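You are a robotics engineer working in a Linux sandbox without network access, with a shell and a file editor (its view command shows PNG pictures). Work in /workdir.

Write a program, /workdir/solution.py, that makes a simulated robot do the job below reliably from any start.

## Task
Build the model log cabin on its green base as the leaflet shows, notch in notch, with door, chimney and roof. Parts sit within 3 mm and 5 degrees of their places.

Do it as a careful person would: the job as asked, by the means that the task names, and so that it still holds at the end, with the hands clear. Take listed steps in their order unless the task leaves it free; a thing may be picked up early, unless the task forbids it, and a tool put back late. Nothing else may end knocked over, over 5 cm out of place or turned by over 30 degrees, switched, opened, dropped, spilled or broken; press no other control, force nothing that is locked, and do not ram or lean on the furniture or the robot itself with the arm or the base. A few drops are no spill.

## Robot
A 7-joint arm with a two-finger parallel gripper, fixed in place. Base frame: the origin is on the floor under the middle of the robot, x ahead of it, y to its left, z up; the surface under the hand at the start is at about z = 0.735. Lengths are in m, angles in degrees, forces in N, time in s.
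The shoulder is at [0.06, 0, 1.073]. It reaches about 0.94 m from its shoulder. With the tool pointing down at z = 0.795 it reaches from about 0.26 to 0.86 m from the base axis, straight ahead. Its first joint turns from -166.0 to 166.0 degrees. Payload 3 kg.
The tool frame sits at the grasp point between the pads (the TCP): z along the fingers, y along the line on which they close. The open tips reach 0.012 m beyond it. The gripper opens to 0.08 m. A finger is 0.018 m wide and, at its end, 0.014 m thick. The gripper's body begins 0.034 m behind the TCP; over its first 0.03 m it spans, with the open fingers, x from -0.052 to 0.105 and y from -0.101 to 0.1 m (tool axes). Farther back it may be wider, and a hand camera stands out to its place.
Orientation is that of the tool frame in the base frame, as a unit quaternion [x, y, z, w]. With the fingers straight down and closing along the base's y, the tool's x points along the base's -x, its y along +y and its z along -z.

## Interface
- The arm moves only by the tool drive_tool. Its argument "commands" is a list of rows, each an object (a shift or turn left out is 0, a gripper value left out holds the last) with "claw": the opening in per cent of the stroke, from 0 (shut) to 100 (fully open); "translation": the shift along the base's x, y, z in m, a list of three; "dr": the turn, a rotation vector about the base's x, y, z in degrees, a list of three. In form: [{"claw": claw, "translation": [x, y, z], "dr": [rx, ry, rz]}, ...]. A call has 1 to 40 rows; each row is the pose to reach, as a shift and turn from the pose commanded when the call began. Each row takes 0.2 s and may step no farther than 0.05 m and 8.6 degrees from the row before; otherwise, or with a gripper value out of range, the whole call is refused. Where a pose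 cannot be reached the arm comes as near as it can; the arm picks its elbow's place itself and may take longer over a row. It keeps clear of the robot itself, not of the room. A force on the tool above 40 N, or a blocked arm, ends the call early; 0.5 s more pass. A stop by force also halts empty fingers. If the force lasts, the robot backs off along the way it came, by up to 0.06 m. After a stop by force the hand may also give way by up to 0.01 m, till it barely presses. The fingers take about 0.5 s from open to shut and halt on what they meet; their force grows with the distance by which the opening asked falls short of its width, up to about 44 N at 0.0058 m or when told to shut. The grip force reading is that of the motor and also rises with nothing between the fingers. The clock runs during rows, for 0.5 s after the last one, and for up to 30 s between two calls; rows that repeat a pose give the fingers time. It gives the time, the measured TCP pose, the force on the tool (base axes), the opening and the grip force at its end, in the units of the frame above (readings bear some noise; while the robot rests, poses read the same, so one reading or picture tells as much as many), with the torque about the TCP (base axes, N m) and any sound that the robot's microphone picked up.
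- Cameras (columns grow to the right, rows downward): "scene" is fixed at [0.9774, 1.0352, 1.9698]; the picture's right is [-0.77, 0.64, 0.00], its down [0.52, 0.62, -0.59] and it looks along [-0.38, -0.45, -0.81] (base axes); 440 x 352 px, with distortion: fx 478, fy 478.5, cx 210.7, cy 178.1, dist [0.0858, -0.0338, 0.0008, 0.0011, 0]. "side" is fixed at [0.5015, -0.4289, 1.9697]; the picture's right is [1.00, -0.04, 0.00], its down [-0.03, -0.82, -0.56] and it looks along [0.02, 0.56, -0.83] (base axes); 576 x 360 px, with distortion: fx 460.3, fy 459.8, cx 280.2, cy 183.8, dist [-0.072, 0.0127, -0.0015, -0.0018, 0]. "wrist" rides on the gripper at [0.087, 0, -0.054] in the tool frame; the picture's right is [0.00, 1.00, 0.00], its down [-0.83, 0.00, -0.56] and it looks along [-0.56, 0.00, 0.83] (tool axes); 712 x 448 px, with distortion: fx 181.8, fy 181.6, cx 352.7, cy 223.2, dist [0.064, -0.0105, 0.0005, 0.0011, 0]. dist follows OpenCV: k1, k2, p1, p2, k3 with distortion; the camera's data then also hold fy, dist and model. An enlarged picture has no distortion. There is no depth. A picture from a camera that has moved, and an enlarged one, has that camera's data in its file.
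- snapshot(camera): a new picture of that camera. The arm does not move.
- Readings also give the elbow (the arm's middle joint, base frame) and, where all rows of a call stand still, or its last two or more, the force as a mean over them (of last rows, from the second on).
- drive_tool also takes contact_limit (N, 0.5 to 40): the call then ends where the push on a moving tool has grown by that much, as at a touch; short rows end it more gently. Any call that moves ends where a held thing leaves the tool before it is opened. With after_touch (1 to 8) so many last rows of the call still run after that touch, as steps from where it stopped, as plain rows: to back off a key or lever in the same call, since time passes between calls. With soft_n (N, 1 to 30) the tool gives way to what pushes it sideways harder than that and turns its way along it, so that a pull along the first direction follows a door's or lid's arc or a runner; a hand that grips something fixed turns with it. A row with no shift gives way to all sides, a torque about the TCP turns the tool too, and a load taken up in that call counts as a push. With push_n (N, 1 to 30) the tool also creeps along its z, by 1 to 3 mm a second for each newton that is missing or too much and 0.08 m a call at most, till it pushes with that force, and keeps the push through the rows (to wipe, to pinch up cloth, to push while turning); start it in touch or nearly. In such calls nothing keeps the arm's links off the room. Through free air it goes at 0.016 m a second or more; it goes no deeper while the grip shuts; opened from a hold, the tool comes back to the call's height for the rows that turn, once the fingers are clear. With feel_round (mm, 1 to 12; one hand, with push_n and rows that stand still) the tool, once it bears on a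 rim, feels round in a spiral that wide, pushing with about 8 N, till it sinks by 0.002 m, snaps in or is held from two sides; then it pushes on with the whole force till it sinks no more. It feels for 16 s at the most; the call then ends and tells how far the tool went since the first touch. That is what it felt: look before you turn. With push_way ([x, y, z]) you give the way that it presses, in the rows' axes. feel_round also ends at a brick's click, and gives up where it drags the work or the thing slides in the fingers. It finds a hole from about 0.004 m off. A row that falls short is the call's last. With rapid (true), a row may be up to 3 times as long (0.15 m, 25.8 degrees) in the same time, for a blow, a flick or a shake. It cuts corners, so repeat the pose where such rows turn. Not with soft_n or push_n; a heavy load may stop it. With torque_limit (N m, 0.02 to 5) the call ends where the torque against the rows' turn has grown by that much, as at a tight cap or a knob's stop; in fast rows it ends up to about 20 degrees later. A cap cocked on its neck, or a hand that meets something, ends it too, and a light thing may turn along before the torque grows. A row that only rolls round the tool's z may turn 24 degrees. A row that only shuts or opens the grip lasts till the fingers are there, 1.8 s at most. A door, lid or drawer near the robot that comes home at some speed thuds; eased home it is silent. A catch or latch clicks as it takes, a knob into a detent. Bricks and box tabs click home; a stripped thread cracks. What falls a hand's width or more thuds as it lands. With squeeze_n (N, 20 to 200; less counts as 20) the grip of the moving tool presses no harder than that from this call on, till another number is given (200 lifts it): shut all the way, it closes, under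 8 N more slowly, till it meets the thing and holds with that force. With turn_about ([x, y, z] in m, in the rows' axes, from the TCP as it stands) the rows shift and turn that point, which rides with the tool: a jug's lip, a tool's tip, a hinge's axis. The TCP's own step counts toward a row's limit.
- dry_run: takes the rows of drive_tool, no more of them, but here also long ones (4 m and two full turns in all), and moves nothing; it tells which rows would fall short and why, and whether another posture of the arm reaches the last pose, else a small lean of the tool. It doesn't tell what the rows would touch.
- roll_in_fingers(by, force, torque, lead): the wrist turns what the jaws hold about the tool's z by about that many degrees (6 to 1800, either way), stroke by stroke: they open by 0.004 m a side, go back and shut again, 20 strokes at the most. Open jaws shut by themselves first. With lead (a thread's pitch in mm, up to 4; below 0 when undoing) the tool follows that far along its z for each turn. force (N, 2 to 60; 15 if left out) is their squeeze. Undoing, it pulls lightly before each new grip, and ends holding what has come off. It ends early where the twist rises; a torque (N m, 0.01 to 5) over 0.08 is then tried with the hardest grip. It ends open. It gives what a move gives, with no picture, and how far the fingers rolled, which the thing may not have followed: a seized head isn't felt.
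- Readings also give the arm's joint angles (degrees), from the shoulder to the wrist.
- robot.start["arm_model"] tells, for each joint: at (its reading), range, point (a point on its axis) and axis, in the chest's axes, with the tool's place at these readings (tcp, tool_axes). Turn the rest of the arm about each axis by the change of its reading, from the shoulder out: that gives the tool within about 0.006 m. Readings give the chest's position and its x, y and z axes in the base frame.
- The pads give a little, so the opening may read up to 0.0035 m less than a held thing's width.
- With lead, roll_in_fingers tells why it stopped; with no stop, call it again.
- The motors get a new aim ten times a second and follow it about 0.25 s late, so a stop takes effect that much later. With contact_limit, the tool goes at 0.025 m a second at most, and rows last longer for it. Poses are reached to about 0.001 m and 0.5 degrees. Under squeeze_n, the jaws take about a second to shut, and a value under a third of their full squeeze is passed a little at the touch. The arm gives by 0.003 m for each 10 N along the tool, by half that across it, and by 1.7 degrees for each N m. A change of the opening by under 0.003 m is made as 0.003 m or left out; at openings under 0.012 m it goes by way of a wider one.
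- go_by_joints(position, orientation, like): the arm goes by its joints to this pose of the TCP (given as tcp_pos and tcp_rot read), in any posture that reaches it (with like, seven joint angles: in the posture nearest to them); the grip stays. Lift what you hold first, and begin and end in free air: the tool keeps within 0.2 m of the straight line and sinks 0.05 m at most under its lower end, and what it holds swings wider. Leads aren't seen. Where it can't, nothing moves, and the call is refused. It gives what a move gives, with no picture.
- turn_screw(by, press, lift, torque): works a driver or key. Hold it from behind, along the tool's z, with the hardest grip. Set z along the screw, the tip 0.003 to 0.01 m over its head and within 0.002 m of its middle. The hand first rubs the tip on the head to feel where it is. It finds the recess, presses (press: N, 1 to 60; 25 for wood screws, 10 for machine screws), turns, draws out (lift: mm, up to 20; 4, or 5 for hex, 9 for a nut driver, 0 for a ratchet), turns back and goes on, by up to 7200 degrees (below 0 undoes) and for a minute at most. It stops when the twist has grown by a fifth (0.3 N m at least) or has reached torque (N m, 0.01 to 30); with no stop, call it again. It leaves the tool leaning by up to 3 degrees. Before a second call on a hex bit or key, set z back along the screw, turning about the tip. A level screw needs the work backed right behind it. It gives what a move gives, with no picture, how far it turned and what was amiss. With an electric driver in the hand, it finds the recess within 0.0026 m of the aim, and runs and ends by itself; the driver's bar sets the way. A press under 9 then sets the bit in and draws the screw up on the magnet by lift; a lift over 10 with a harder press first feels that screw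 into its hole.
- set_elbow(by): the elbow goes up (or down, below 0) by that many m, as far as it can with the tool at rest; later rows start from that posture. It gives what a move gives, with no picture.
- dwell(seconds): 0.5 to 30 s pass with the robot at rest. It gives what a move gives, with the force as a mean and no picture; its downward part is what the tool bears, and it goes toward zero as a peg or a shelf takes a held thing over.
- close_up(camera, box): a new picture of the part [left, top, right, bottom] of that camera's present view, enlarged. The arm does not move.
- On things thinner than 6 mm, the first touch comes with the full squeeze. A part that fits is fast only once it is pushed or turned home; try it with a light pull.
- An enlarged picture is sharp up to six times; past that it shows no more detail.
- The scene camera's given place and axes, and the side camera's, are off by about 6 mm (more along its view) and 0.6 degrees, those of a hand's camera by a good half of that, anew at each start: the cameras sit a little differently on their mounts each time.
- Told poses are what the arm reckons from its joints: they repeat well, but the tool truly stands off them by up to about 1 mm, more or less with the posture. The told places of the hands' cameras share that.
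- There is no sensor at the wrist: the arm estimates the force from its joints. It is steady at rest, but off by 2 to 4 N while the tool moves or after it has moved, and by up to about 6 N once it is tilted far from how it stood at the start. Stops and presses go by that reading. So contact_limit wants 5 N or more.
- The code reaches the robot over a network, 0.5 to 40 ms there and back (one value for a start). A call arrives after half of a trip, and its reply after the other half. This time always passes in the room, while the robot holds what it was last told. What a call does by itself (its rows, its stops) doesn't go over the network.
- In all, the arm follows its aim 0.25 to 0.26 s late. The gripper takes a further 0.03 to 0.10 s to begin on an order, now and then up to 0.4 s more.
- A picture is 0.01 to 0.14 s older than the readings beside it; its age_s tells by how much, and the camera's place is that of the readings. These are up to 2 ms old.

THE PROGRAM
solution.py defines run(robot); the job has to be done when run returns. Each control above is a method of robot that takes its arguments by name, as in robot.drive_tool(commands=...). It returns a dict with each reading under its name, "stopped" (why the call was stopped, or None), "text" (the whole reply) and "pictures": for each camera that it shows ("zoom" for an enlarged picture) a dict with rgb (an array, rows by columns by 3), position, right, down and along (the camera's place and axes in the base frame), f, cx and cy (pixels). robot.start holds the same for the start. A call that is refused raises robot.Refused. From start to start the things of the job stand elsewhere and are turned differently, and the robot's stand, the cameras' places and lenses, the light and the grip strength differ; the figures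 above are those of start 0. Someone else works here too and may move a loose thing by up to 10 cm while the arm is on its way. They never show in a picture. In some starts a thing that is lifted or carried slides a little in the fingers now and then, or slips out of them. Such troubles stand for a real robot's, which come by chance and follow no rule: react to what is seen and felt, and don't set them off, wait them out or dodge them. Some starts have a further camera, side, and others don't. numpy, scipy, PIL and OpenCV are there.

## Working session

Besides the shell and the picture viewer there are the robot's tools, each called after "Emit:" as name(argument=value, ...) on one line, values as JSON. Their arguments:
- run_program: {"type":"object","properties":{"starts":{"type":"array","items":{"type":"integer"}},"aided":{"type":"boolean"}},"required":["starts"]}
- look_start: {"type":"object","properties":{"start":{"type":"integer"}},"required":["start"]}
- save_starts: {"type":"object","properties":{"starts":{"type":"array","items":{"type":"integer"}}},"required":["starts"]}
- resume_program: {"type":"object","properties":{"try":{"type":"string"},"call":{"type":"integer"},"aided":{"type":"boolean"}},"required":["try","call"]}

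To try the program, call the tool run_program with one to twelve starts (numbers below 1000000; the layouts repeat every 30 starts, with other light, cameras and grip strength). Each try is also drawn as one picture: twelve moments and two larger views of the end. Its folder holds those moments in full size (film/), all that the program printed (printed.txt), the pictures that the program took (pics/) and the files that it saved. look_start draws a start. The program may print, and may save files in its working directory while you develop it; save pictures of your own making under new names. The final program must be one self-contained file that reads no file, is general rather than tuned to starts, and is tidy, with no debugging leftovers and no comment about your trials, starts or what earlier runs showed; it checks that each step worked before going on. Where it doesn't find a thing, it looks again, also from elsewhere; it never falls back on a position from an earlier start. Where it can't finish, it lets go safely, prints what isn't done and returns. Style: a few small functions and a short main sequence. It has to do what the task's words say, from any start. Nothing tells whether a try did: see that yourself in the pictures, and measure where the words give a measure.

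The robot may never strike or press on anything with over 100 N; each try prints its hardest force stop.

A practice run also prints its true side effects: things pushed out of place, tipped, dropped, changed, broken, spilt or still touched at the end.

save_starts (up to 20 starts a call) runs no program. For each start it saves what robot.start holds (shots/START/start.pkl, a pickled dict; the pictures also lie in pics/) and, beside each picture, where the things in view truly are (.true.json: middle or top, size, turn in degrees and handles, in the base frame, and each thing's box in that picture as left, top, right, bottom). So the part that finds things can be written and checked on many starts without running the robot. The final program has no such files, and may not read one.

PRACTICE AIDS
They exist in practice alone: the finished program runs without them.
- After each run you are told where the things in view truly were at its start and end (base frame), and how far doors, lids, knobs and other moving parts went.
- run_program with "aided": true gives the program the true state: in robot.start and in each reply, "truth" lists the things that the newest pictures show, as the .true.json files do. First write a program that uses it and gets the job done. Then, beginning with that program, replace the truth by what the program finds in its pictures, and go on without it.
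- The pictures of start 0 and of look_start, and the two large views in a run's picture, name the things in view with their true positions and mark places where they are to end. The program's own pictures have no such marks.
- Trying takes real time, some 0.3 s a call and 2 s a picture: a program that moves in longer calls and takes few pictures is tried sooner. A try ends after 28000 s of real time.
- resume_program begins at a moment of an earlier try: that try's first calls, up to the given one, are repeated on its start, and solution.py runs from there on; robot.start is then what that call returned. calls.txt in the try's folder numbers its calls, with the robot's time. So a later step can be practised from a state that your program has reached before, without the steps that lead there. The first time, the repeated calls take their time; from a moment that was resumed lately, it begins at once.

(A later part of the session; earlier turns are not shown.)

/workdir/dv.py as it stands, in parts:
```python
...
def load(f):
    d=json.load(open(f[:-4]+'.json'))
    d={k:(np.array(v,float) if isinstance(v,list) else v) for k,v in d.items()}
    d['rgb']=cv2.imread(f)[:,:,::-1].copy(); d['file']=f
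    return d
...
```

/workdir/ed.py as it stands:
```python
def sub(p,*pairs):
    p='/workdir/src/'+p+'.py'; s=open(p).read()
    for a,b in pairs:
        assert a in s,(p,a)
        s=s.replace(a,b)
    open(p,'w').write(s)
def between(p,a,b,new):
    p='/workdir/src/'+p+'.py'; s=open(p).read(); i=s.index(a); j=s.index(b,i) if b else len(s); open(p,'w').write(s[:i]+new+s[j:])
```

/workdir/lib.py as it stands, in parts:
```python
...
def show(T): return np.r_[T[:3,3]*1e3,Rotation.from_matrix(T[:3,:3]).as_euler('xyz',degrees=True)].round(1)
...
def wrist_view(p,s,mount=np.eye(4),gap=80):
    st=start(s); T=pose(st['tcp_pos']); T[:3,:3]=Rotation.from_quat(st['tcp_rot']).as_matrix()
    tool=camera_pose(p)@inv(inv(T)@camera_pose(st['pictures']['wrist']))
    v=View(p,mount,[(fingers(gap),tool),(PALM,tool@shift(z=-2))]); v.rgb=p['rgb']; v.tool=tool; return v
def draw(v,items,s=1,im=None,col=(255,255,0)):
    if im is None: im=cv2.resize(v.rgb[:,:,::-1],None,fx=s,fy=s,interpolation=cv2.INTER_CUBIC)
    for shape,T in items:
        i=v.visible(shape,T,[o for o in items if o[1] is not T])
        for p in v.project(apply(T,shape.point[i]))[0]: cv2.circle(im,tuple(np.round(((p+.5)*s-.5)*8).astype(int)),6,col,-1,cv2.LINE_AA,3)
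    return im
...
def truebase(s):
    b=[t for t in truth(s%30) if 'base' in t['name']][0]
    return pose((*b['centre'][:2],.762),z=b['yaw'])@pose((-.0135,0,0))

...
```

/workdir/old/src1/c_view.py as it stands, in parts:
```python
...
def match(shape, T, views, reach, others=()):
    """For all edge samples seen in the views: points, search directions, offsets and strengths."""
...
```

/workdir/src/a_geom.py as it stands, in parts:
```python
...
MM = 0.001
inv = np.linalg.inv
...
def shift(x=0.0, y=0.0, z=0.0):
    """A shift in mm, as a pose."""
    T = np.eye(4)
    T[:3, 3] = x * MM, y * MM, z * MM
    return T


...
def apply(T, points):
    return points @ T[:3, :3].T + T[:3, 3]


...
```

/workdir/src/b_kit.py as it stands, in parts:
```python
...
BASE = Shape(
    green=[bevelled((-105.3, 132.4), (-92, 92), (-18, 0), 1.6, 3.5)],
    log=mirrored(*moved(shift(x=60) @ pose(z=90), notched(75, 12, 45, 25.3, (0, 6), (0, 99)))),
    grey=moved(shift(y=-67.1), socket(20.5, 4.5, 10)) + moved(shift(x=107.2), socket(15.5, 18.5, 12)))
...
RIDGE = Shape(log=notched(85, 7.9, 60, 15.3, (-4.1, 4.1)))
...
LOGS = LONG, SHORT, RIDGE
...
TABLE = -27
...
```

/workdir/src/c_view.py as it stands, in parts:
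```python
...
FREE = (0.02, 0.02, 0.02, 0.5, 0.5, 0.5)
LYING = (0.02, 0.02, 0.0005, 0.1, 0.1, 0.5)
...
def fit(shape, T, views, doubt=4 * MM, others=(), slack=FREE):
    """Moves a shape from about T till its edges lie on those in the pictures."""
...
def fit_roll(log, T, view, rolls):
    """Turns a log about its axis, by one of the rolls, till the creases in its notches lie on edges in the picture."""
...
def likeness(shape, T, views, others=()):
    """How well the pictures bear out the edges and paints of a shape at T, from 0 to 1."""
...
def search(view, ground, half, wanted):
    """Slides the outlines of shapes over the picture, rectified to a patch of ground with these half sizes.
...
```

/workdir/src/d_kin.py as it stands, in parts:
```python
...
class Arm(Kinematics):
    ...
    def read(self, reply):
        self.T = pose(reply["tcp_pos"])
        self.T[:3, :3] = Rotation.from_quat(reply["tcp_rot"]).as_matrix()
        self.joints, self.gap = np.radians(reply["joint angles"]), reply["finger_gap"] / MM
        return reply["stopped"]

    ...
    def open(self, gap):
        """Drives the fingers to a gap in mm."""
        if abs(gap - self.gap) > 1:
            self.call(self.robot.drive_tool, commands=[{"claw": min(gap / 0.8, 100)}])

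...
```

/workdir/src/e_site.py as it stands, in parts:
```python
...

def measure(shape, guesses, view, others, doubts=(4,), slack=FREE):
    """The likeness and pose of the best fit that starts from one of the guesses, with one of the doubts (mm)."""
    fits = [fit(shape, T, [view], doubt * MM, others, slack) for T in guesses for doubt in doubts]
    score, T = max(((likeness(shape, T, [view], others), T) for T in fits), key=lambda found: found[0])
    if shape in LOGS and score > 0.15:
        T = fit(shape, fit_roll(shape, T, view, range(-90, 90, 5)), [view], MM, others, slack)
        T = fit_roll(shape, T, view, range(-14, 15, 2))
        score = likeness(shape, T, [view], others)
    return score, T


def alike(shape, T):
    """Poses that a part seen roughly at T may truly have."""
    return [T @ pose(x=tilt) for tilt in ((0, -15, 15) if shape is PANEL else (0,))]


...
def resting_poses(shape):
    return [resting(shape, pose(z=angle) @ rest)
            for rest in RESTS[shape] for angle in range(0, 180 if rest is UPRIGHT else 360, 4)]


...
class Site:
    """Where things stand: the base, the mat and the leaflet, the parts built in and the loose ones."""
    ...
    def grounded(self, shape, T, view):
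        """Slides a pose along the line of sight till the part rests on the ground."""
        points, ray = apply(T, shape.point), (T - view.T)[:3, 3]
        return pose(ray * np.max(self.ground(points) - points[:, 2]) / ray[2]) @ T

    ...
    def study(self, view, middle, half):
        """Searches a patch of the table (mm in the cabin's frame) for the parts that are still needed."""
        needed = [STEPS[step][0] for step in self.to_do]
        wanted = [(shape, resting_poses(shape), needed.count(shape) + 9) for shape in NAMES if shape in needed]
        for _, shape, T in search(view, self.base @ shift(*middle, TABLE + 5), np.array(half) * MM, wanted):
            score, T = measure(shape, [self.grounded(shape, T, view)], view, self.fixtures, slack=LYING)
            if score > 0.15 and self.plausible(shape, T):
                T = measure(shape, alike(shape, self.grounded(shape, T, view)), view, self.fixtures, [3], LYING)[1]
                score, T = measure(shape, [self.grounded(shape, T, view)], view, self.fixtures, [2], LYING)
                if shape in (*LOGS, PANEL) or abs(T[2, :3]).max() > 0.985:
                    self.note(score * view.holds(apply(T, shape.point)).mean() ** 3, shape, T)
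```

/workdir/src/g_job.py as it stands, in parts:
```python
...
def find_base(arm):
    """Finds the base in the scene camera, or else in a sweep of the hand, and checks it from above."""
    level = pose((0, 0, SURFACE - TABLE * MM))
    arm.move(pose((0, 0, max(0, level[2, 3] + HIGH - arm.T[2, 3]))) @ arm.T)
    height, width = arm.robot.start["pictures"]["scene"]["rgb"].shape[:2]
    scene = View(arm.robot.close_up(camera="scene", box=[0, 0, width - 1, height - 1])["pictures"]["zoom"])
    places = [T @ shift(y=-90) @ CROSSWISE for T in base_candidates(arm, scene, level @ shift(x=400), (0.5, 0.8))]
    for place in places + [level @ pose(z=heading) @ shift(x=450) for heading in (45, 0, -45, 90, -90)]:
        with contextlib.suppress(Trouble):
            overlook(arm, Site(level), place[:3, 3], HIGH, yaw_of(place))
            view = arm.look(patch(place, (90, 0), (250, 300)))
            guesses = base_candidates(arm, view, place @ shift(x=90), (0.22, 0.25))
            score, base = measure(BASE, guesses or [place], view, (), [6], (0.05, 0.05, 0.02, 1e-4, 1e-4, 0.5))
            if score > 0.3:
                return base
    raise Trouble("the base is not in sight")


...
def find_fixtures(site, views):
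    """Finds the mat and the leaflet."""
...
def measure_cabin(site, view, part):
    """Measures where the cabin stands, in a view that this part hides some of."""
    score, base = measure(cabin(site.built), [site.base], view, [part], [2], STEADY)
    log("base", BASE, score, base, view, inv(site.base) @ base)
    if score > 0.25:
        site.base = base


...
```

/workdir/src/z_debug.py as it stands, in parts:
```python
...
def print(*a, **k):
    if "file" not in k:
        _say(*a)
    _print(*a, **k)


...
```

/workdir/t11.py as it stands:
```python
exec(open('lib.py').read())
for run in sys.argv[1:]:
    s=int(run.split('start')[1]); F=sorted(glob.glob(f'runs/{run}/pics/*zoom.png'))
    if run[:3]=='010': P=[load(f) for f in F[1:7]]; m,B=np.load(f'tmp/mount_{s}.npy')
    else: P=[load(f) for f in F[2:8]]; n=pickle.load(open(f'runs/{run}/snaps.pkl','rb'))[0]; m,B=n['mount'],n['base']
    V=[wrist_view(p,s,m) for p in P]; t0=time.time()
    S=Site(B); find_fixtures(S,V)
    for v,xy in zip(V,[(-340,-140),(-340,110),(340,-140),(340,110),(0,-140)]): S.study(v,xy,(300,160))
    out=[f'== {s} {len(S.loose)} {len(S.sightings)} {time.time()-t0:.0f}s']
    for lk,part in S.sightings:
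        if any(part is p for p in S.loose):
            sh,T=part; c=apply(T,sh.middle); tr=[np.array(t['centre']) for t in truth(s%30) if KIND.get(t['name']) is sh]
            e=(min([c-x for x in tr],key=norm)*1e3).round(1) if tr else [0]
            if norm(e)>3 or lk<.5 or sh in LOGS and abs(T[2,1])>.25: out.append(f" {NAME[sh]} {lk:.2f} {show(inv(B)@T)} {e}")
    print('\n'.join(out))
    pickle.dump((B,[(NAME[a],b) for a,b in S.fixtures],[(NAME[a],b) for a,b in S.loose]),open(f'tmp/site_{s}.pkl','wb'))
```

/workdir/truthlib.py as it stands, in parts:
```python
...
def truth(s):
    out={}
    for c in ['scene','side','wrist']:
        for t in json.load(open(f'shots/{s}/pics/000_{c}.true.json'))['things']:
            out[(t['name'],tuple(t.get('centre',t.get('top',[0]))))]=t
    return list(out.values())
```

View /workdir/start0/pics/000_side.png

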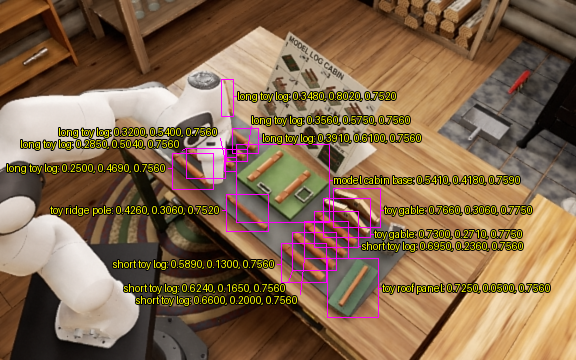

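```bash
cd /workdir && cat runs/017_start0/log.txt | cut -c1-170 | head -120; ls runs/017_start0
```

```text
c28   ! drive_tool stopped in row 16: the force on the tool changed by as much as was ask [1.3, 1.6, 0.7] 0.0 []
c29     long log 0.62 [-228.7  -19.9   -5.5   -0.    -0.8   -0.3]
c29     long log 0.6 [-228.5   30.2   -5.6   -0.    -0.3   -0.1]
c29     long log 0.55 [-392.9  135.9  -10.1    0.     2.9  144.7]
c29     roof panel 0.62 [-458.   -41.6  -15.2    1.3    6.3  170.1]
c29     door 0.71 [-379.7   50.6  -17.8    1.3   -0.2 -178.5]
c29     roof panel 0.63 [ 405.2 -129.9   -9.9   -4.1    1.5   96.3]
c29     short log 0.6 [252.3 -19.7  -5.9  -0.    0.2   0.1]
c29     gable 0.68 [252.5  30.   -5.9   0.5  -0.1  -0.1]
c29     gable 0.61 [252.5  79.7  -5.7   0.7  -0.3  -0.1]
c29     chimney 0.64 [410.3  34.8 -17.6  -1.1  -0.7 114.2]
c29     long log 0.6 [-227.2 -170.    -5.3   -0.    -0.4    0. ]
c29     long log 0.59 [-227.6 -119.8   -5.5   -0.    -0.5   -0.1]
c29     long log 0.56 [-227.2  -70.    -4.7  -30.    -0.8   -0.1]
c29     short log 0.64 [ 251.1 -169.8   -5.2   -0.     0.6    0.1]
c29     short log 0.61 [250.5 -69.9  -4.7  -0.    1.1   0.3]
c29     short log 0.6 [ 250.9 -119.7   -5.5   -0.     0.5    0.2]
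c29     ridge pole 0.56 [  11.6 -159.9   -7.9   -0.    -1.9    0. ]
c29 setup  0 [530.9 428.  762.2   0.   -0.  -45. ] [ 1.8 -2.4  0.3 -0.   0.2 -0.1] 
c33 sight long log 0.69 [-227.8   29.8   -6.1   -2.4   -0.3   -0.1]  pic11
c33 take long log 0.28 [-227.8   29.8   -2.1  180.    -0.3   -0.1] [ -0.   0.   4. 180.   0.   0.] 
c38 load long log 0.62 [-227.7   29.6   34.2    2.6   -0.    -0.1] [ 0.2 -0.1 -0.   2.2 -0.4 -0.1] pic12
c41 load long log 0.61 [-0.5 44.4 33.9  2.  -0.1 -0.2] [0.3 0.3 3.5 2.1 0.  0.1] pic13
c41 base  0.74 [-0.2  0.2 -0.   0.  -0.  -0. ] [-0.2  0.2 -0.   0.  -0.  -0. ] pic13
c43 load long log 0.6 [ 0.5 45.2 37.4  2.1 -0.1 -0.1] [ 0.2  0.5  0.1  2.2 -0.   0. ] pic14
c43 base  0.74 [ 0.1 -0.2 -0.1  0.  -0.  -0. ] [ 0.3 -0.3 -0.1  0.  -0.   0. ] pic14
c46 down long log None [-0.4 45.4 12.1 -0.2 -0.  -0.2] [-0.5 -0.6  0.1 -0.2  0.   0.2] 
c49 base  0.73 [ 0.1  0.2  0.1  0.  -0.  -0.1] [ 0.1  0.4  0.2  0.  -0.  -0.1] pic15
c49 seated long log 0.7 [-0.  45.6 12.5  0.5 -0.2 -0.2] [-0.2  0.4  0.1  0.5 -0.2 -0.1] pic15
c54 sight long log 0.75 [-227.8 -170.    -6.5    2.4   -0.1   -0. ]  pic16
c54 take long log 0.83 [-264.4 -169.9   -2.6  180.    -0.1   -0. ] [-36.6   0.    4.  180.    0.    0. ] 
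c59 load long log 0.57 [-228.2 -170.2   33.4    2.2   -0.1    0.3] [-0.   0.   0.1  1.8  0.1 -0.3] pic17
c63 load long log 0.55 [  0.6 -44.3  37.6   3.4  -0.1  -0.3] [-0.   0.3 -0.2  3.3  0.1  0. ] pic18
c63 base  0.62 [-0.1  0.   0.3  0.  -0.  -0.1] [-0.3 -0.2  0.2 -0.  -0.  -0. ] pic18
c66 down long log None [  0.  -44.5  12.4   0.1  -0.1  -0.2] [ 0.2 -0.5  0.2  0.1  0.1  0. ] 
c69 base  0.66 [ 0.1  0.   0.   0.  -0.  -0.1] [ 0.3 -0.  -0.3 -0.  -0.   0.1] pic19
c69 seated long log 0.74 [  0.1 -44.4  12.4   1.4  -0.1  -0.1] [ 0.1  0.6  0.   1.4 -0.1 -0.1] pic19
c74 sight short log 0.68 [ 251.9 -120.4   -6.3    1.5   -0.1   -0.1]  pic20
c74 take short log 0.31 [ 251.9 -120.4   -2.3  180.    -0.1   -0.1] [ -0.   0.   4. 180.   0.   0.] 
c79 load short log 0.62 [ 252.5 -120.7   34.4    3.2   -0.1   -0.1] [-0.2  0.1 -0.1  3.1 -0.2  0. ] pic21
c82 load short log 0.72 [ 59.4   0.6  49.9  -1.6   0.1 -89.8] [-0.1  0.  -0.2 -1.9 -0.2 -0. ] pic22
c82 base  0.61 [-0.   0.3 -0.2  0.  -0.  -0.1] [-0.1  0.3 -0.2 -0.   0.  -0. ] pic22
c85 down short log None [ 60.2   0.9  24.7   0.2   0.1 -89.7] [-0.7 -0.2 -0.3  0.2 -0.1 -0.4] 
c88 base  0.62 [ 0.2  0.4 -0.1 -0.  -0.  -0.1] [ 0.2  0.1  0.1 -0.   0.   0. ] pic23
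c88 seated short log 0.69 [ 60.2   1.1  24.8  -2.   -0.1 -89.8] [-0.8  0.   0.3 -2.  -0.1  0.3] pic23
c93 sight short log 0.67 [ 252.  -170.2   -6.2  -26.2   -0.1   -0.1]  pic24
c93 take short log 1.06 [ 252.  -170.2   -2.2  180.    -0.1   -0.1] [  -0.    -2.     3.5 -150.    -0.     0. ] 
c98 load short log 0.56 [ 251.8 -170.1   33.2  -25.4   -0.1   -0.1] [-0.6  0.2  0.4  4.7  0.  -0. ] pic25
c105 load short log 0.64 [-58.6   1.   47.9  12.6  -0.1 -90.6] [-0.5  1.   3.  12.6  0.1  0.1] pic26
c105 base  0.53 [-0.2  0.3  0.  -0.  -0.   0.1] [-0.4 -0.1  0.1 -0.   0.   0.1] pic26
c108   ! drive_tool stopped in row 4: the force on the tool changed by as much as was aske [0.3, 1.4, 0.5] 0.022 []
c108 down short log stopped in row 4: the force on the tool  [-60.5   0.2  29.    0.   -0.1 -89.7] [ 0.  -2.  -4.   0.  -0.  -0.3] 
c108 Trying again: the short log does not go down
c112 load short log 0.63 [-60.8   0.2  49.3  11.8  -0.  -90. ] [-0.   1.8  0.3 11.8 -0.1 -0.1] pic27
c112 base  0.55 [-0.4  0.2 -0.  -0.  -0.   0.1] [-0.2 -0.1 -0.  -0.   0.   0. ] pic27
c115   ! drive_tool stopped in row 3: the force on the tool changed by as much as was aske [0.6, 0.4, 0.8] 0.022 []
c115 down short log stopped in row 3: the force on the tool  [-60.9  -0.   28.7  -0.   -0.  -90. ] [ 0.1 -1.7 -3.8 -0.   0.1  0.1] 
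c115 Trying again: the short log does not go down
c119 load short log 0.64 [-60.5  -0.1  48.8  11.5   0.4 -89.6] [-0.1  1.4  0.  11.5  0.1  0. ] pic28
c119 base  0.55 [-0.3  0.3 -0.1 -0.  -0.   0.1] [ 0.1  0.1 -0.  -0.   0.   0. ] pic28
c122   ! drive_tool stopped in row 4: the force on the tool changed by as much as was aske [-0.5, 1.4, 0.3] 0.022 []
c122 down short log stopped in row 4: the force on the tool  [-59.7   0.9  28.9   0.1  -0.1 -89.7] [-0.7 -2.7 -3.5  0.1 -0.  -0.2] 
c122 Trying again: the short log does not go down
c126 load short log 0.67 [-60.5   0.2  49.5  10.7   0.2 -90.2] [ 0.1  1.5  0.2 10.9 -0.   0. ] pic29
c126 base  0.57 [-0.3  0.4 -0.1 -0.  -0.   0.1] [-0.1  0.1 -0.1 -0.   0.  -0. ] pic29
c129   ! drive_tool stopped in row 4: the force on the tool changed by as much as was aske [-0.9, 0.7, 1.5] 0.022 []
c129 down short log stopped in row 4: the force on the tool  [-60.7   1.5  28.8   0.1  -0.1 -89.8] [-1.1 -1.9 -3.9  0.1 -0.  -0.2] 
c129 Trying again: the short log does not go down
c133 load short log 0.63 [-60.6   0.3  49.1  11.6  -0.  -89.7] [-0.2  1.7 -0.  11.5 -0.1  0. ] pic30
c133 base  0.54 [-0.4  0.4 -0.2 -0.  -0.   0. ] [-0.1 -0.  -0.1 -0.   0.  -0. ] pic30
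c136   ! drive_tool stopped in row 4: the force on the tool changed by as much as was aske [-0.7, -0.5, 1.7] 0.022 []
c136 down short log stopped in row 4: the force on the tool  [-60.9   0.5  28.9   0.1  -0.  -89.7] [-0.1 -1.9 -4.1  0.1 -0.1 -0.2] 
c136 Trying again: the short log does not go down
c140 load short log 0.68 [-60.6   0.1  49.    9.7   0.  -89.7] [ 0.1  1.   0.3  9.6 -0.   0. ] pic31
c140 base  0.58 [-0.3  0.4 -0.1 -0.  -0.   0. ] [ 0.1  0.   0.1 -0.   0.  -0. ] pic31
c143   ! drive_tool stopped in row 4: the force on the tool changed by as much as was aske [1.3, 0.6, 1.7] 0.022 []
c143 down short log stopped in row 4: the force on the tool  [-60.5   0.4  28.7   0.1   0.1 -89.8] [-0.  -2.  -3.8  0.1 -0.1 -0.1] 
c143 Trying again: the short log does not go down
c147 load short log 0.66 [-59.9   0.3  50.2  10.    0.1 -89.8] [-0.   1.1  0.   9.9  0.  -0. ] pic32
c147 base  0.58 [-0.1  0.  -0.  -0.  -0.  -0. ] [ 0.2 -0.4  0.1 -0.   0.  -0. ] pic32
c150   ! drive_tool stopped in row 4: the force on the tool changed by as much as was aske [0.8, 0.3, 0.9] 0.022 []
c150 down short log stopped in row 4: the force on the tool  [-60.    0.   28.8  -0.2   0.  -90.2] [-0.  -2.2 -3.6 -0.2  0.1  0.2] 
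c150 Trying again: the short log does not go down
c154 load short log 0.65 [-59.    0.2  47.   10.7  -0.1 -89.7] [ 0.3  1.6  3.2 10.5  0.3 -0. ] pic33
c154 base  0.58 [-0.4  0.1 -0.1 -0.  -0.  -0. ] [-0.2  0.  -0.1 -0.   0.  -0. ] pic33
c157   ! drive_tool stopped in row 4: the force on the tool changed by as much as was aske [2.5, 1.2, 2.1] 0.022 []
c157 down short log stopped in row 4: the force on the tool  [-60.5   0.6  28.5  -0.3  -0.1 -89.8] [-0.4 -2.  -3.5 -0.4 -0.  -0.3] 
c157 Trying again: the short log does not go down
c161 load short log 0.63 [-60.2  -0.1  49.6   7.2   0.1 -89.8] [-0.1  1.1  0.2  7.2 -0.1 -0. ] pic34
c161 base  0.56 [-0.1  0.2 -0.2 -0.  -0.  -0.1] [ 0.3  0.1 -0.1 -0.   0.  -0. ] pic34
c164   ! drive_tool stopped in row 4: the force on the tool changed by as much as was aske [-0.2, 2.3, 0.7] 0.022 []
c164 down short log stopped in row 4: the force on the tool  [-60.7   0.   28.5  -0.4   0.  -90.2] [ 0.2 -1.5 -3.8 -0.4  0.1  0.2] 
c164 Trying again: the short log does not go down
c168 load short log 0.64 [-60.3   0.4  49.7   5.4   0.  -89.8] [-0.1  1.  -0.1  5.3  0.1  0.1] pic35
c168 base  0.56 [-0.1  0.2 -0.2 -0.  -0.  -0.1] [-0.  0.  0. -0.  0. -0.] pic35
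c171   ! drive_tool stopped in row 3: the force on the tool changed by as much as was aske [0.8, -0.7, 0.9] 0.022 []
c171 down short log stopped in row 3: the force on the tool  [-60.    0.4  28.6   0.1   0.  -89.9] [-0.1 -2.1 -3.6  0.1 -0.2 -0.2] 
c171 Trying again: the short log does not go down
c175 load short log 0.64 [-60.6   0.7  50.   11.5   0.  -90.3] [ 0.   2.4 -0.2 11.4 -0.  -0.1] pic36
c175 base  0.57 [-0.2  0.3 -0.  -0.  -0.  -0.1] [-0.1  0.1  0.1 -0.   0.  -0. ] pic36
c178   ! drive_tool stopped in row 3: the force on the tool changed by as much as was aske [0.5, 0.7, 0.3] 0.022 []
c178 down short log stopped in row 3: the force on the tool  [-60.6   0.8  28.9   0.1   0.  -90.3] [-0.4 -1.8 -3.9  0.1  0.1  0.2] 
c178 Trying again: the short log does not go down
c182 load short log 0.68 [-60.2   0.5  49.1  12.    0.1 -90.2] [-0.1  1.8  0.5 11.9  0.   0. ] pic37
c182 base  0.57 [ 0.1  0.1 -0.2 -0.  -0.  -0.1] [ 0.3 -0.2 -0.2 -0.   0.   0. ] pic37
c185   ! drive_tool stopped in row 4: the force on the tool changed by as much as was aske [0.1, 0.6, 1.1] 0.022 []
c185 down short log stopped in row 4: the force on the tool  [-60.    0.1  28.8  -0.   -0.1 -90.2] [ 0.1 -2.2 -3.9 -0.   0.1 -0. ] 
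c185 Trying again: the short log does not go down
c189 load short log 0.65 [-60.6   0.3  49.9  11.4   0.  -90. ] [ 0.1  2.6  0.1 11.5 -0.1 -0.1] pic38
c189 base  0.56 [-0.2  0.1 -0.1 -0.  -0.  -0.1] [-0.3  0.   0.1 -0.   0.  -0. ] pic38
c192   ! drive_tool stopped in row 4: the force on the tool changed by as much as was aske [0.5, 0.1, 0.9] 0.022 []
c192 down short log stopped in row 4: the force on the tool  [-60.2   0.6  28.4  -0.    0.  -90. ] [-0.3 -2.  -3.4 -0.  -0.1 -0.1] 
c192 Trying again: the short log does not go down
c196 load short log 0.63 [-60.6  -0.1  49.6   8.7   0.  -90. ] [ 0.   1.1 -0.2  8.7  0.  -0. ] pic39
c196 base  0.55 [-0.   0.1  0.1 -0.  -0.  -0.1] [ 0.2  0.   0.2 -0.   0.   0. ] pic39
c199   ! drive_tool stopped in row 4: the force on the tool changed by as much as was aske [0.2, 1.8, 1.7] 0.022 []
c199 down short log stopped in row 4: the force on the tool  [-60.1   0.7  29.1  -0.1   0.  -90.4] [-0.5 -2.1 -3.8 -0.1  0.2  0.3] 
c199 Trying again: the short log does not go down
c201 Not done: the short log could not be seated
calls.txt
film
film.png
log.pkl
log.txt
pics
printed.txt
snaps.pkl
solution.py
```

```bash
cd /workdir && cat truthlib.py && cat > t25.py <<'E'
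exec(open('lib.py').read())
import collections
pts=collections.defaultdict(list)
for s in range(30):
    B=truebase(s)
    for t in truth(s):
        c=apply(inv(B),np.array(t['centre']))*1e3
        pts[t['name']].append((s,*c.round().astype(int)))
for k,v in pts.items():
    v=np.array(v); print(k,len(v),v[:,1:].min(0),v[:,1:].max(0))
    odd=[tuple(int(a) for a in r) for r in v if not (abs(abs(r[1]-12)-240)<4) and 'base' not in k and (abs(r[1])>430 or r[2]>99 or r[2]<-190)]
    print('   ',odd)
E
python t25.py
```

```text
import json,glob,numpy as np
def truth(s):
    out={}
    for c in ['scene','side','wrist']:
        for t in json.load(open(f'shots/{s}/pics/000_{c}.true.json'))['things']:
            out[(t['name'],tuple(t.get('centre',t.get('top',[0]))))]=t
    return list(out.values())
model cabin base 30 [13  0 -3] [14  0 -3]
    []
long toy log 180 [-505 -235  -15] [-34 205  -6]
    [(0, -395, 135, -10), (1, -69, -226, -15), (4, -313, 141, -11), (5, -300, 165, -11), (6, -187, -226, -15), (6, -281, 144, -10), (7, -505, -54, -15), (7, -291, 155, -10), (8, -339, 177, -15), (9, -282, 171, -11), (10, -237, -214, -15), (10, -396, 151, -15), (11, -261, 177, -11), (12, -205, -218, -15), (14, -425, 171, -15), (15, -237, 119, -8), (15, -395, 141, -10), (16, -288, -226, -15), (18, -299, 157, -10), (19, -359, -221, -15), (19, -250, 176, -11), (20, -279, -224, -15), (21, -127, -235, -15), (21, -322, 125, -15), (22, -330, 205, -15), (23, -247, 121, -15), (24, -391, 133, -10), (25, -34, -226, -15), (25, -273, 162, -10), (26, -390, 192, -15), (27, -243, 117, -15), (29, -139, -234, -15), (29, -326, 135, -15)]
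short toy log 120 [ 219 -197   -6] [327 -19  -6]
    [(14, 262, -197, -6)]
toy gable 60 [251  28  13] [369  81  13]
    []
toy roof panel 60 [-519 -175  -15] [467 -40  -6]
    [(0, -460, -42, -10), (1, -519, -110, -15), (1, 467, -95, -10), (2, -443, -162, -10), (2, 432, -165, -10), (3, -434, -154, -10), (3, 456, -102, -9), (4, -467, -118, -10), (4, 442, -54, -10), (5, -442, -85, -9), (5, 448, -56, -10), (6, -466, -52, -10), (6, 451, -97, -10), (9, -486, -122, -14), (9, 439, -164, -9), (10, -433, -42, -10), (10, 463, -108, -10), (11, 443, -173, -10), (12, -459, -52, -10), (12, 440, -95, -10), (13, -449, -153, -10), (13, 445, -171, -10), (14, -503, -61, -14), (14, 441, -128, -10), (15, -448, -40, -10), (15, 465, -76, -10), (16, -436, -105, -8), (16, 444, -72, -6), (17, -439, -134, -9), (18, 435, -98, -10), (19, -449, -91, -10), (19, 459, -153, -10), (20, -463, -141, -10), (20, 450, -126, -10), (21, 443, -156, -9), (22, 448, -100, -6), (23, 453, -51, -10), (25, -451, -73, -10), (25, 435, -89, -10), (26, -466, -68, -10), (26, 460, -156, -10), (27, -489, -103, -15), (27, 442, -69, -6), (28, -433, -128, -10), (28, 440, -53, -9), (29, -466, -66, -14), (29, 445, -153, -9)]
toy ridge pole 30 [-124 -241  -19] [  31 -160  -10]
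    [(4, 1, -235, -19), (5, -31, -221, -19), (8, -34, -193, -10), (11, -124, -221, -19), (12, 23, -235, -19), (16, -36, -221, -19), (19, -52, -194, -10), (23, -25, -221, -19), (28, 30, -241, -19)]
```

```bash
cd /workdir && python - <<'E'
from ed import *
between('e_site','def measure(shape','def alike','''def match(shape, guesses, view, others, doubts, slack=FREE):
    """The likeness and pose of the best fit that starts from one of the guesses, with one of the doubts (mm)."""
    fits = [fit(shape, T, [view], doubt * MM, others, slack) for T in guesses for doubt in doubts]
    return max(((likeness(shape, T, [view], others), T) for T in fits), key=lambda found: found[0])


def measure(shape, guesses, view, others, doubts):
    """The best match in a close view, which also tells how a log is rolled."""
    score, T = match(shape, guesses, view, others, doubts)
    if shape in LOGS and score > 0.15:
        T = fit(shape, fit_roll(shape, T, view, range(-90, 90, 5)), [view], MM, others)
        T = fit_roll(shape, T, view, range(-14, 15, 2))
        score = likeness(shape, T, [view], others)
    return score, T


''')
sub('e_site',('score, T = measure(shape, [self.grounded(shape, T, view)], view, self.fixtures, slack=LYING)','score, T = match(shape, [self.grounded(shape, T, view)], view, self.fixtures, [4], LYING)'),
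 ('T = measure(shape, alike(shape, self.g','T = match(shape, alike(shape, self.g'),('score, T = measure(shape, [self.grounded','score, T = match(shape, [self.grounded'))
sub('g_job',('score, base = measure(BASE','score, base = match(BASE'),('score, base = measure(cabin','score, base = match(cabin'))
E
(python t11.py 017_start12 010_start0 010_start1 010_start7 010_start10 > tmp/a.txt &  python t11.py 010_start16 010_start18 010_start22 010_start24 010_start26 > tmp/b.txt; wait); cat tmp/a.txt tmp/b.txt
```

```text
== 12 17 227 33s
 RIDGE 0.30 [ 641.4 -105.2  -17.6   -2.9    0.5   89.2] [ 528.7 -346.3    1.6]
== 0 17 213 31s
== 1 17 187 30s
 LONG 0.41 [-228.3   81.8   -5.4   24.9   -0.5   -1. ] [0.4 2.  0.6]
 SHORT 0.49 [252.5 -19.2  -5.6   8.4   0.1   0. ] [0.6 1.  0.4]
 LONG 0.47 [ -68.6 -225.7  -14.8   -1.9    0.3    2.8] [-0.6  0.5  0.2]
== 7 17 206 30s
 LONG 0.48 [-228.4   30.    -5.8    3.6   -0.3   -0.2] [-1.   0.   0.1]
 LONG 0.45 [-291.   155.2  -10.     4.6    3.1   47.5] [-1. -0.  0.]
 CHIMNEY 0.47 [ 603.4   -2.7   -1.2 -175.2   86.2   14.5] [0]
== 10 17 174 26s
 LONG 0.34 [-393.3  140.6   -9.1   14.3    5.7   18.1] [-5.7 -8.7  5.9]
 PANEL 0.49 [ 461.5 -109.1  -15.6    3.5    5.6   20.5] [-1.4 -0.3  0.2]
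 CHIMNEY 0.48 [ 591.8   60.    -3.  -171.5   86.8   12.2] [0]
== 16 17 163 27s
 LONG 0.49 [-228.1   80.1   -6.2    5.6    0.2    0.1] [-0.5  0.  -0.2]
== 18 17 161 29s
== 22 17 167 28s
 LONG 0.38 [-228.    26.6   -5.5   -0.1    0.5    2.7] [-2.2 -2.2  0.5]
 LONG 0.30 [-327.8  197.3  -13.5   20.1    1.3   19.4] [-3.1 -6.9  1.4]
== 24 17 173 30s
 LONG 0.50 [-391.   132.7   -9.7  -30.1    3.3  147. ] [-0.   0.5  0.3]
== 26 17 195 30s
 LONG 0.36 [-391.   194.6  -12.9   11.9   -1.9    8.9] [1.1 3.3 2.1]
 SHORT 0.64 [309.6 -65.7  -2.8   3.2  -3.9   5.5] [-0.1  0.1  3.2]
```

```bash
cd /workdir && cat > t26.py <<'E'
exec(open('lib.py').read())
ims=[]
for a in sys.argv[1:]:
    run,k=a.split(':'); k=int(k)
    s=int(run.split('start')[1]); F=sorted(glob.glob(f'runs/{run}/pics/*zoom.png'))
    if run[:3]=='010': p=load(F[1+k]); m,B=np.load(f'tmp/mount_{s}.npy')
    else: p=load(F[2+k]); n=pickle.load(open(f'runs/{run}/snaps.pkl','rb'))[0]; m,B=n['mount'],n['base']
    v=wrist_view(p,s,m); B,fx,lo=pickle.load(open(f'tmp/site_{s}.pkl','rb'))
    im=draw(v,[(globals()[a],b) for a,b in lo],1); print(im.shape); ims.append(cv2.resize(im,None,fx=750/im.shape[1],fy=750/im.shape[1],interpolation=cv2.INTER_AREA))
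h=max(i.shape[0] for i in ims); out=np.zeros((h*-(-len(ims)//2),1500,3),np.uint8)
for n,i in enumerate(ims): out[n//2*h:n//2*h+i.shape[0],n%2*750:n%2*750+i.shape[1]]=i
cv2.imwrite('tmp/ov.png',out)
E
python t26.py 017_start12:4 010_start7:2 010_start7:3 010_start10:3 010_start10:1 010_start22:1
```

```text
(449, 712, 3)
(449, 712, 3)
(449, 712, 3)
(449, 712, 3)
(449, 712, 3)
(449, 712, 3)
```

View /workdir/tmp/ov.png

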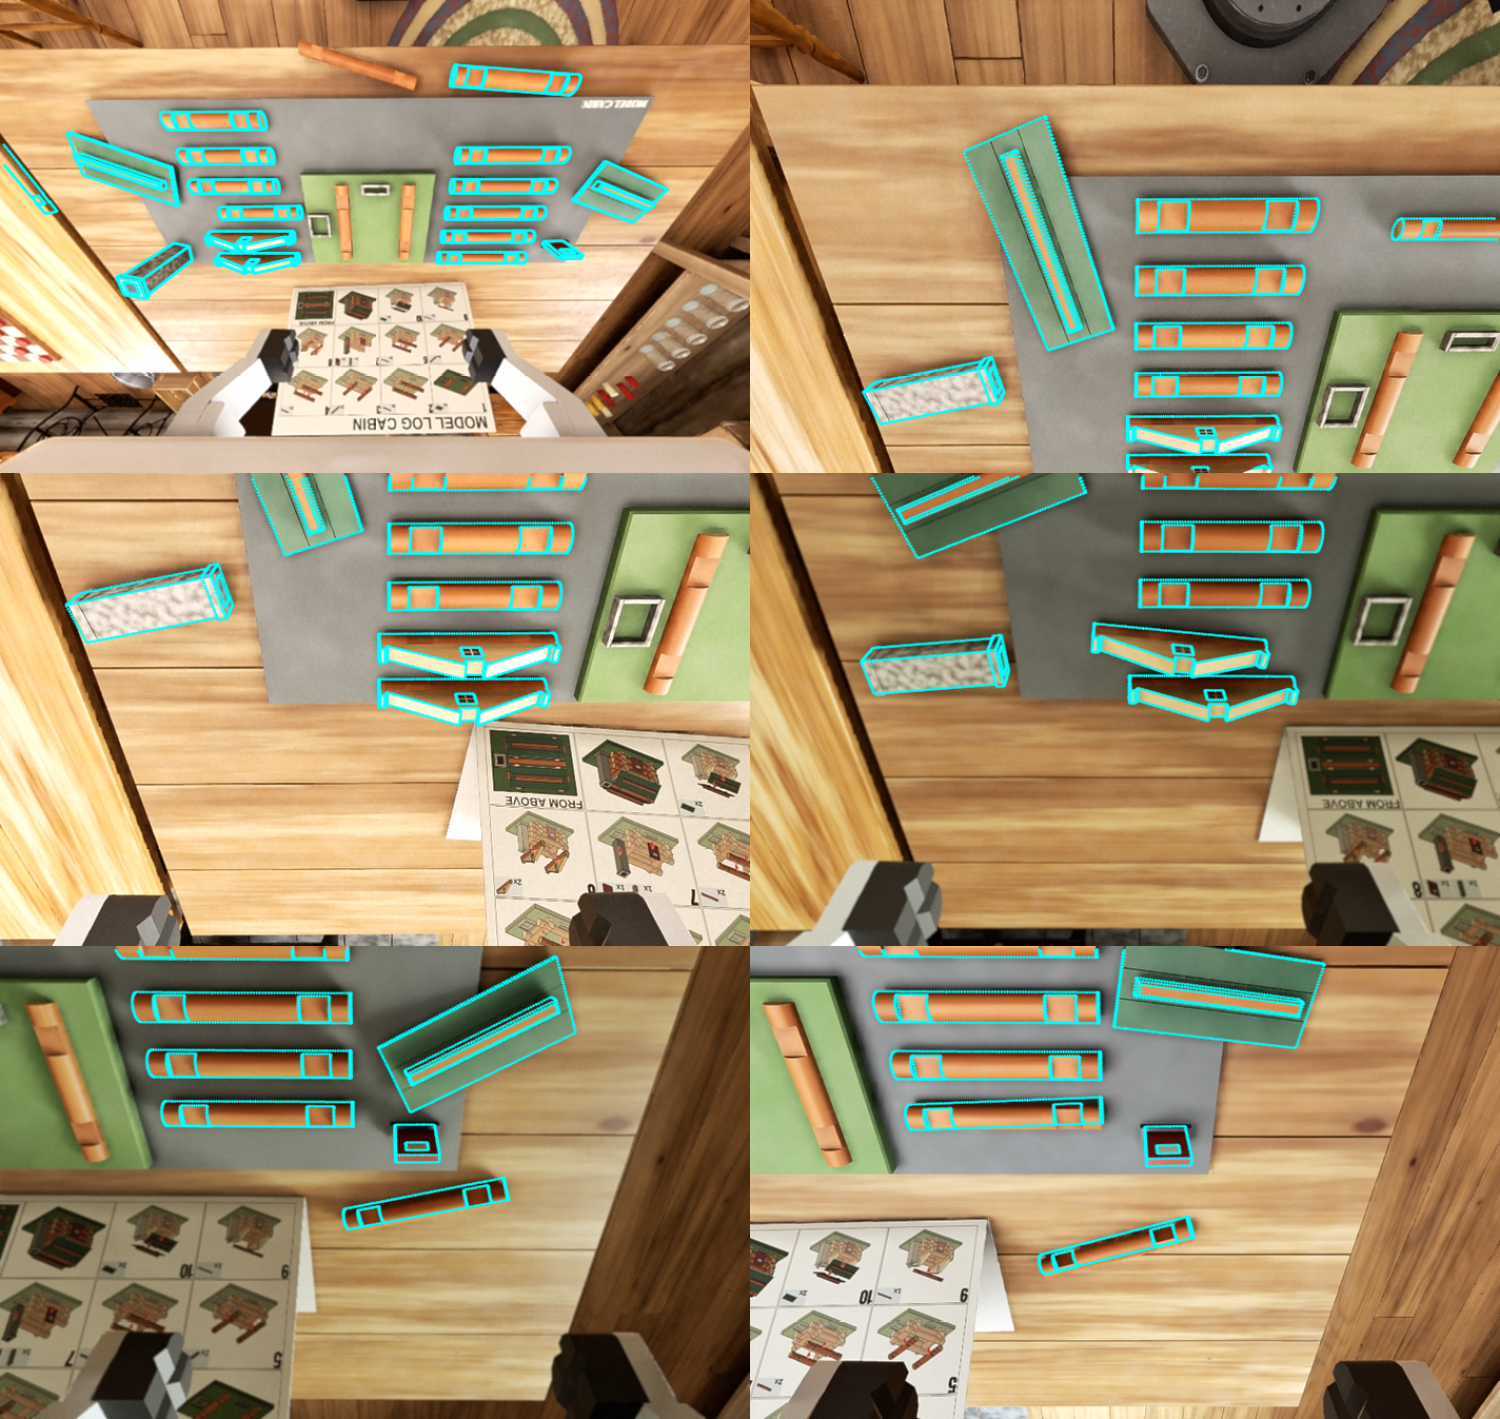

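```bash
cd /workdir && cat > t27.py <<'E'
exec(open('lib.py').read())
run='017_start12'; s=12; F=sorted(glob.glob(f'runs/{run}/pics/*zoom.png')); n=pickle.load(open(f'runs/{run}/snaps.pkl','rb'))[0]; m,B=n['mount'],n['base']
V=[wrist_view(load(f),s,m) for f in F[2:8]]; S=Site(B); find_fixtures(S,V); v=V[4]
print([t for t in truth(12) if 'ridge' in t['name']])
for sc,sh,T in search(v,B@shift(0,-140,TABLE+5),np.array((300,160))*MM,[(RIDGE,resting_poses(RIDGE),20)]):
    a,U=match(sh,[S.grounded(sh,T,v)],v,S.fixtures,[4],LYING)
    print(round(sc,2),show(inv(B)@T),round(a,2),show(inv(B)@U))
print([(round(sc,2),k,show(inv(B)@T)) for sc,k,T in n['loose'] if k=='RIDGE'])
E
python t27.py
```

```text
[{'name': 'toy ridge pole', 'centre': [0.381, 0.316, 0.743], 'size': [0.17, 0.015, 0.015], 'yaw': 121.0, 'tilt': 180, 'foot_top_z': [0.735, 0.75], 'box': [275, 117, 349, 174]}]
0.34 [-207.5 -215.   -14.1    0.     0.   176. ] 0.34 [-205.5 -213.7  -19.3    2.5   -9.4  175. ]
0.3 [ 247.5 -167.5  -14.1   -0.     0.    -0. ] 0.29 [ 247.5 -165.4  -10.    -1.5    0.6   -0.4]
0.3 [-232.5  -65.   -14.1   -0.     0.    -0. ] 0.33 [-230.6  -64.8  -10.    -1.3    8.2    2.8]
0.3 [ 65.    0.  -14.1   0.    0.   92. ] 0.23 [59.3 -9.4  7.8 -0.9  5.3 93.9]
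0.3 [217.5 -17.5 -14.1  -0.    0.   -0. ] 0.29 [213.  -16.3 -10.1   2.9  -0.1  -1.2]
0.29 [   2.5 -235.   -14.1    0.     0.   160. ] 0.28 [   2.7 -235.8  -19.2   -0.7   -7.6  158.4]
0.29 [-232.5 -115.   -14.1   -0.     0.    -0. ] 0.35 [-233.8 -114.2  -10.1   -0.5    6.2    1.1]
0.28 [-60.   -0.  -14.1   0.    0.   92. ] 0.28 [-63.   -8.9   7.9   0.3   3.1  90.7]
0.28 [250.  -65.  -14.1  -0.    0.   -0. ] 0.28 [248.2 -64.6 -10.    0.1   0.5  -0.2]
0.28 [ 247.5 -115.   -14.1   -0.     0.    -0. ] 0.23 [ 247.5 -117.9  -10.2    3.     1.4   -3.9]
0.25 [-235.   -17.5  -14.1   -0.     0.    -0. ] 0.35 [-230.6  -13.2  -10.3   -0.3    9.8    4.7]
0.23 [-127.5 -215.   -14.1   -0.     0.    -0. ] 0.16 [-122.  -209.1  -19.    -1.2   -0.8    4. ]
0.23 [ 200.  -262.5  -14.1   -0.     0.    -0. ] 0.36 [ 195.5 -262.2  -18.8   -5.9    3.6   -0.3]
0.22 [-245.  -247.5  -14.1   -0.     0.    -0. ] 0.26 [-243.4 -247.   -19.1   -1.6   -0.8   -0.3]
0.21 [ 132.5 -262.5  -14.1   -0.     0.    -0. ] 0.3 [ 131.3 -262.7  -19.    -5.3    1.7    0. ]
0.21 [-177.5 -247.5  -14.1   -0.     0.    -0. ] 0.24 [-171.3 -247.3  -19.    -1.     0.5   -0.2]
0.2 [ 280.  -170.   -14.1    0.     0.   176. ] 0.17 [ 274.3 -165.7  -10.6   -0.2    9.3  179.2]
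0.2 [-137.5 -247.5  -14.1   -0.     0.    -0. ] 0.23 [-140.1 -247.1  -19.1   -0.1    0.6    0. ]
0.2 [ 247.5 -262.5  -14.1   -0.     0.    -0. ] 0.34 [ 251.2 -262.   -19.3   -5.4    6.4   -1.1]
0.2 [ 277.5 -120.   -14.1    0.     0.   176. ] 0.28 [ 264.4 -115.2  -10.2   -0.7   -0.1  179.3]
[(np.float64(0.35), 'RIDGE', array([642.6, 188.3, -18.7,  60. ,   0.6,  89.4]))]
```

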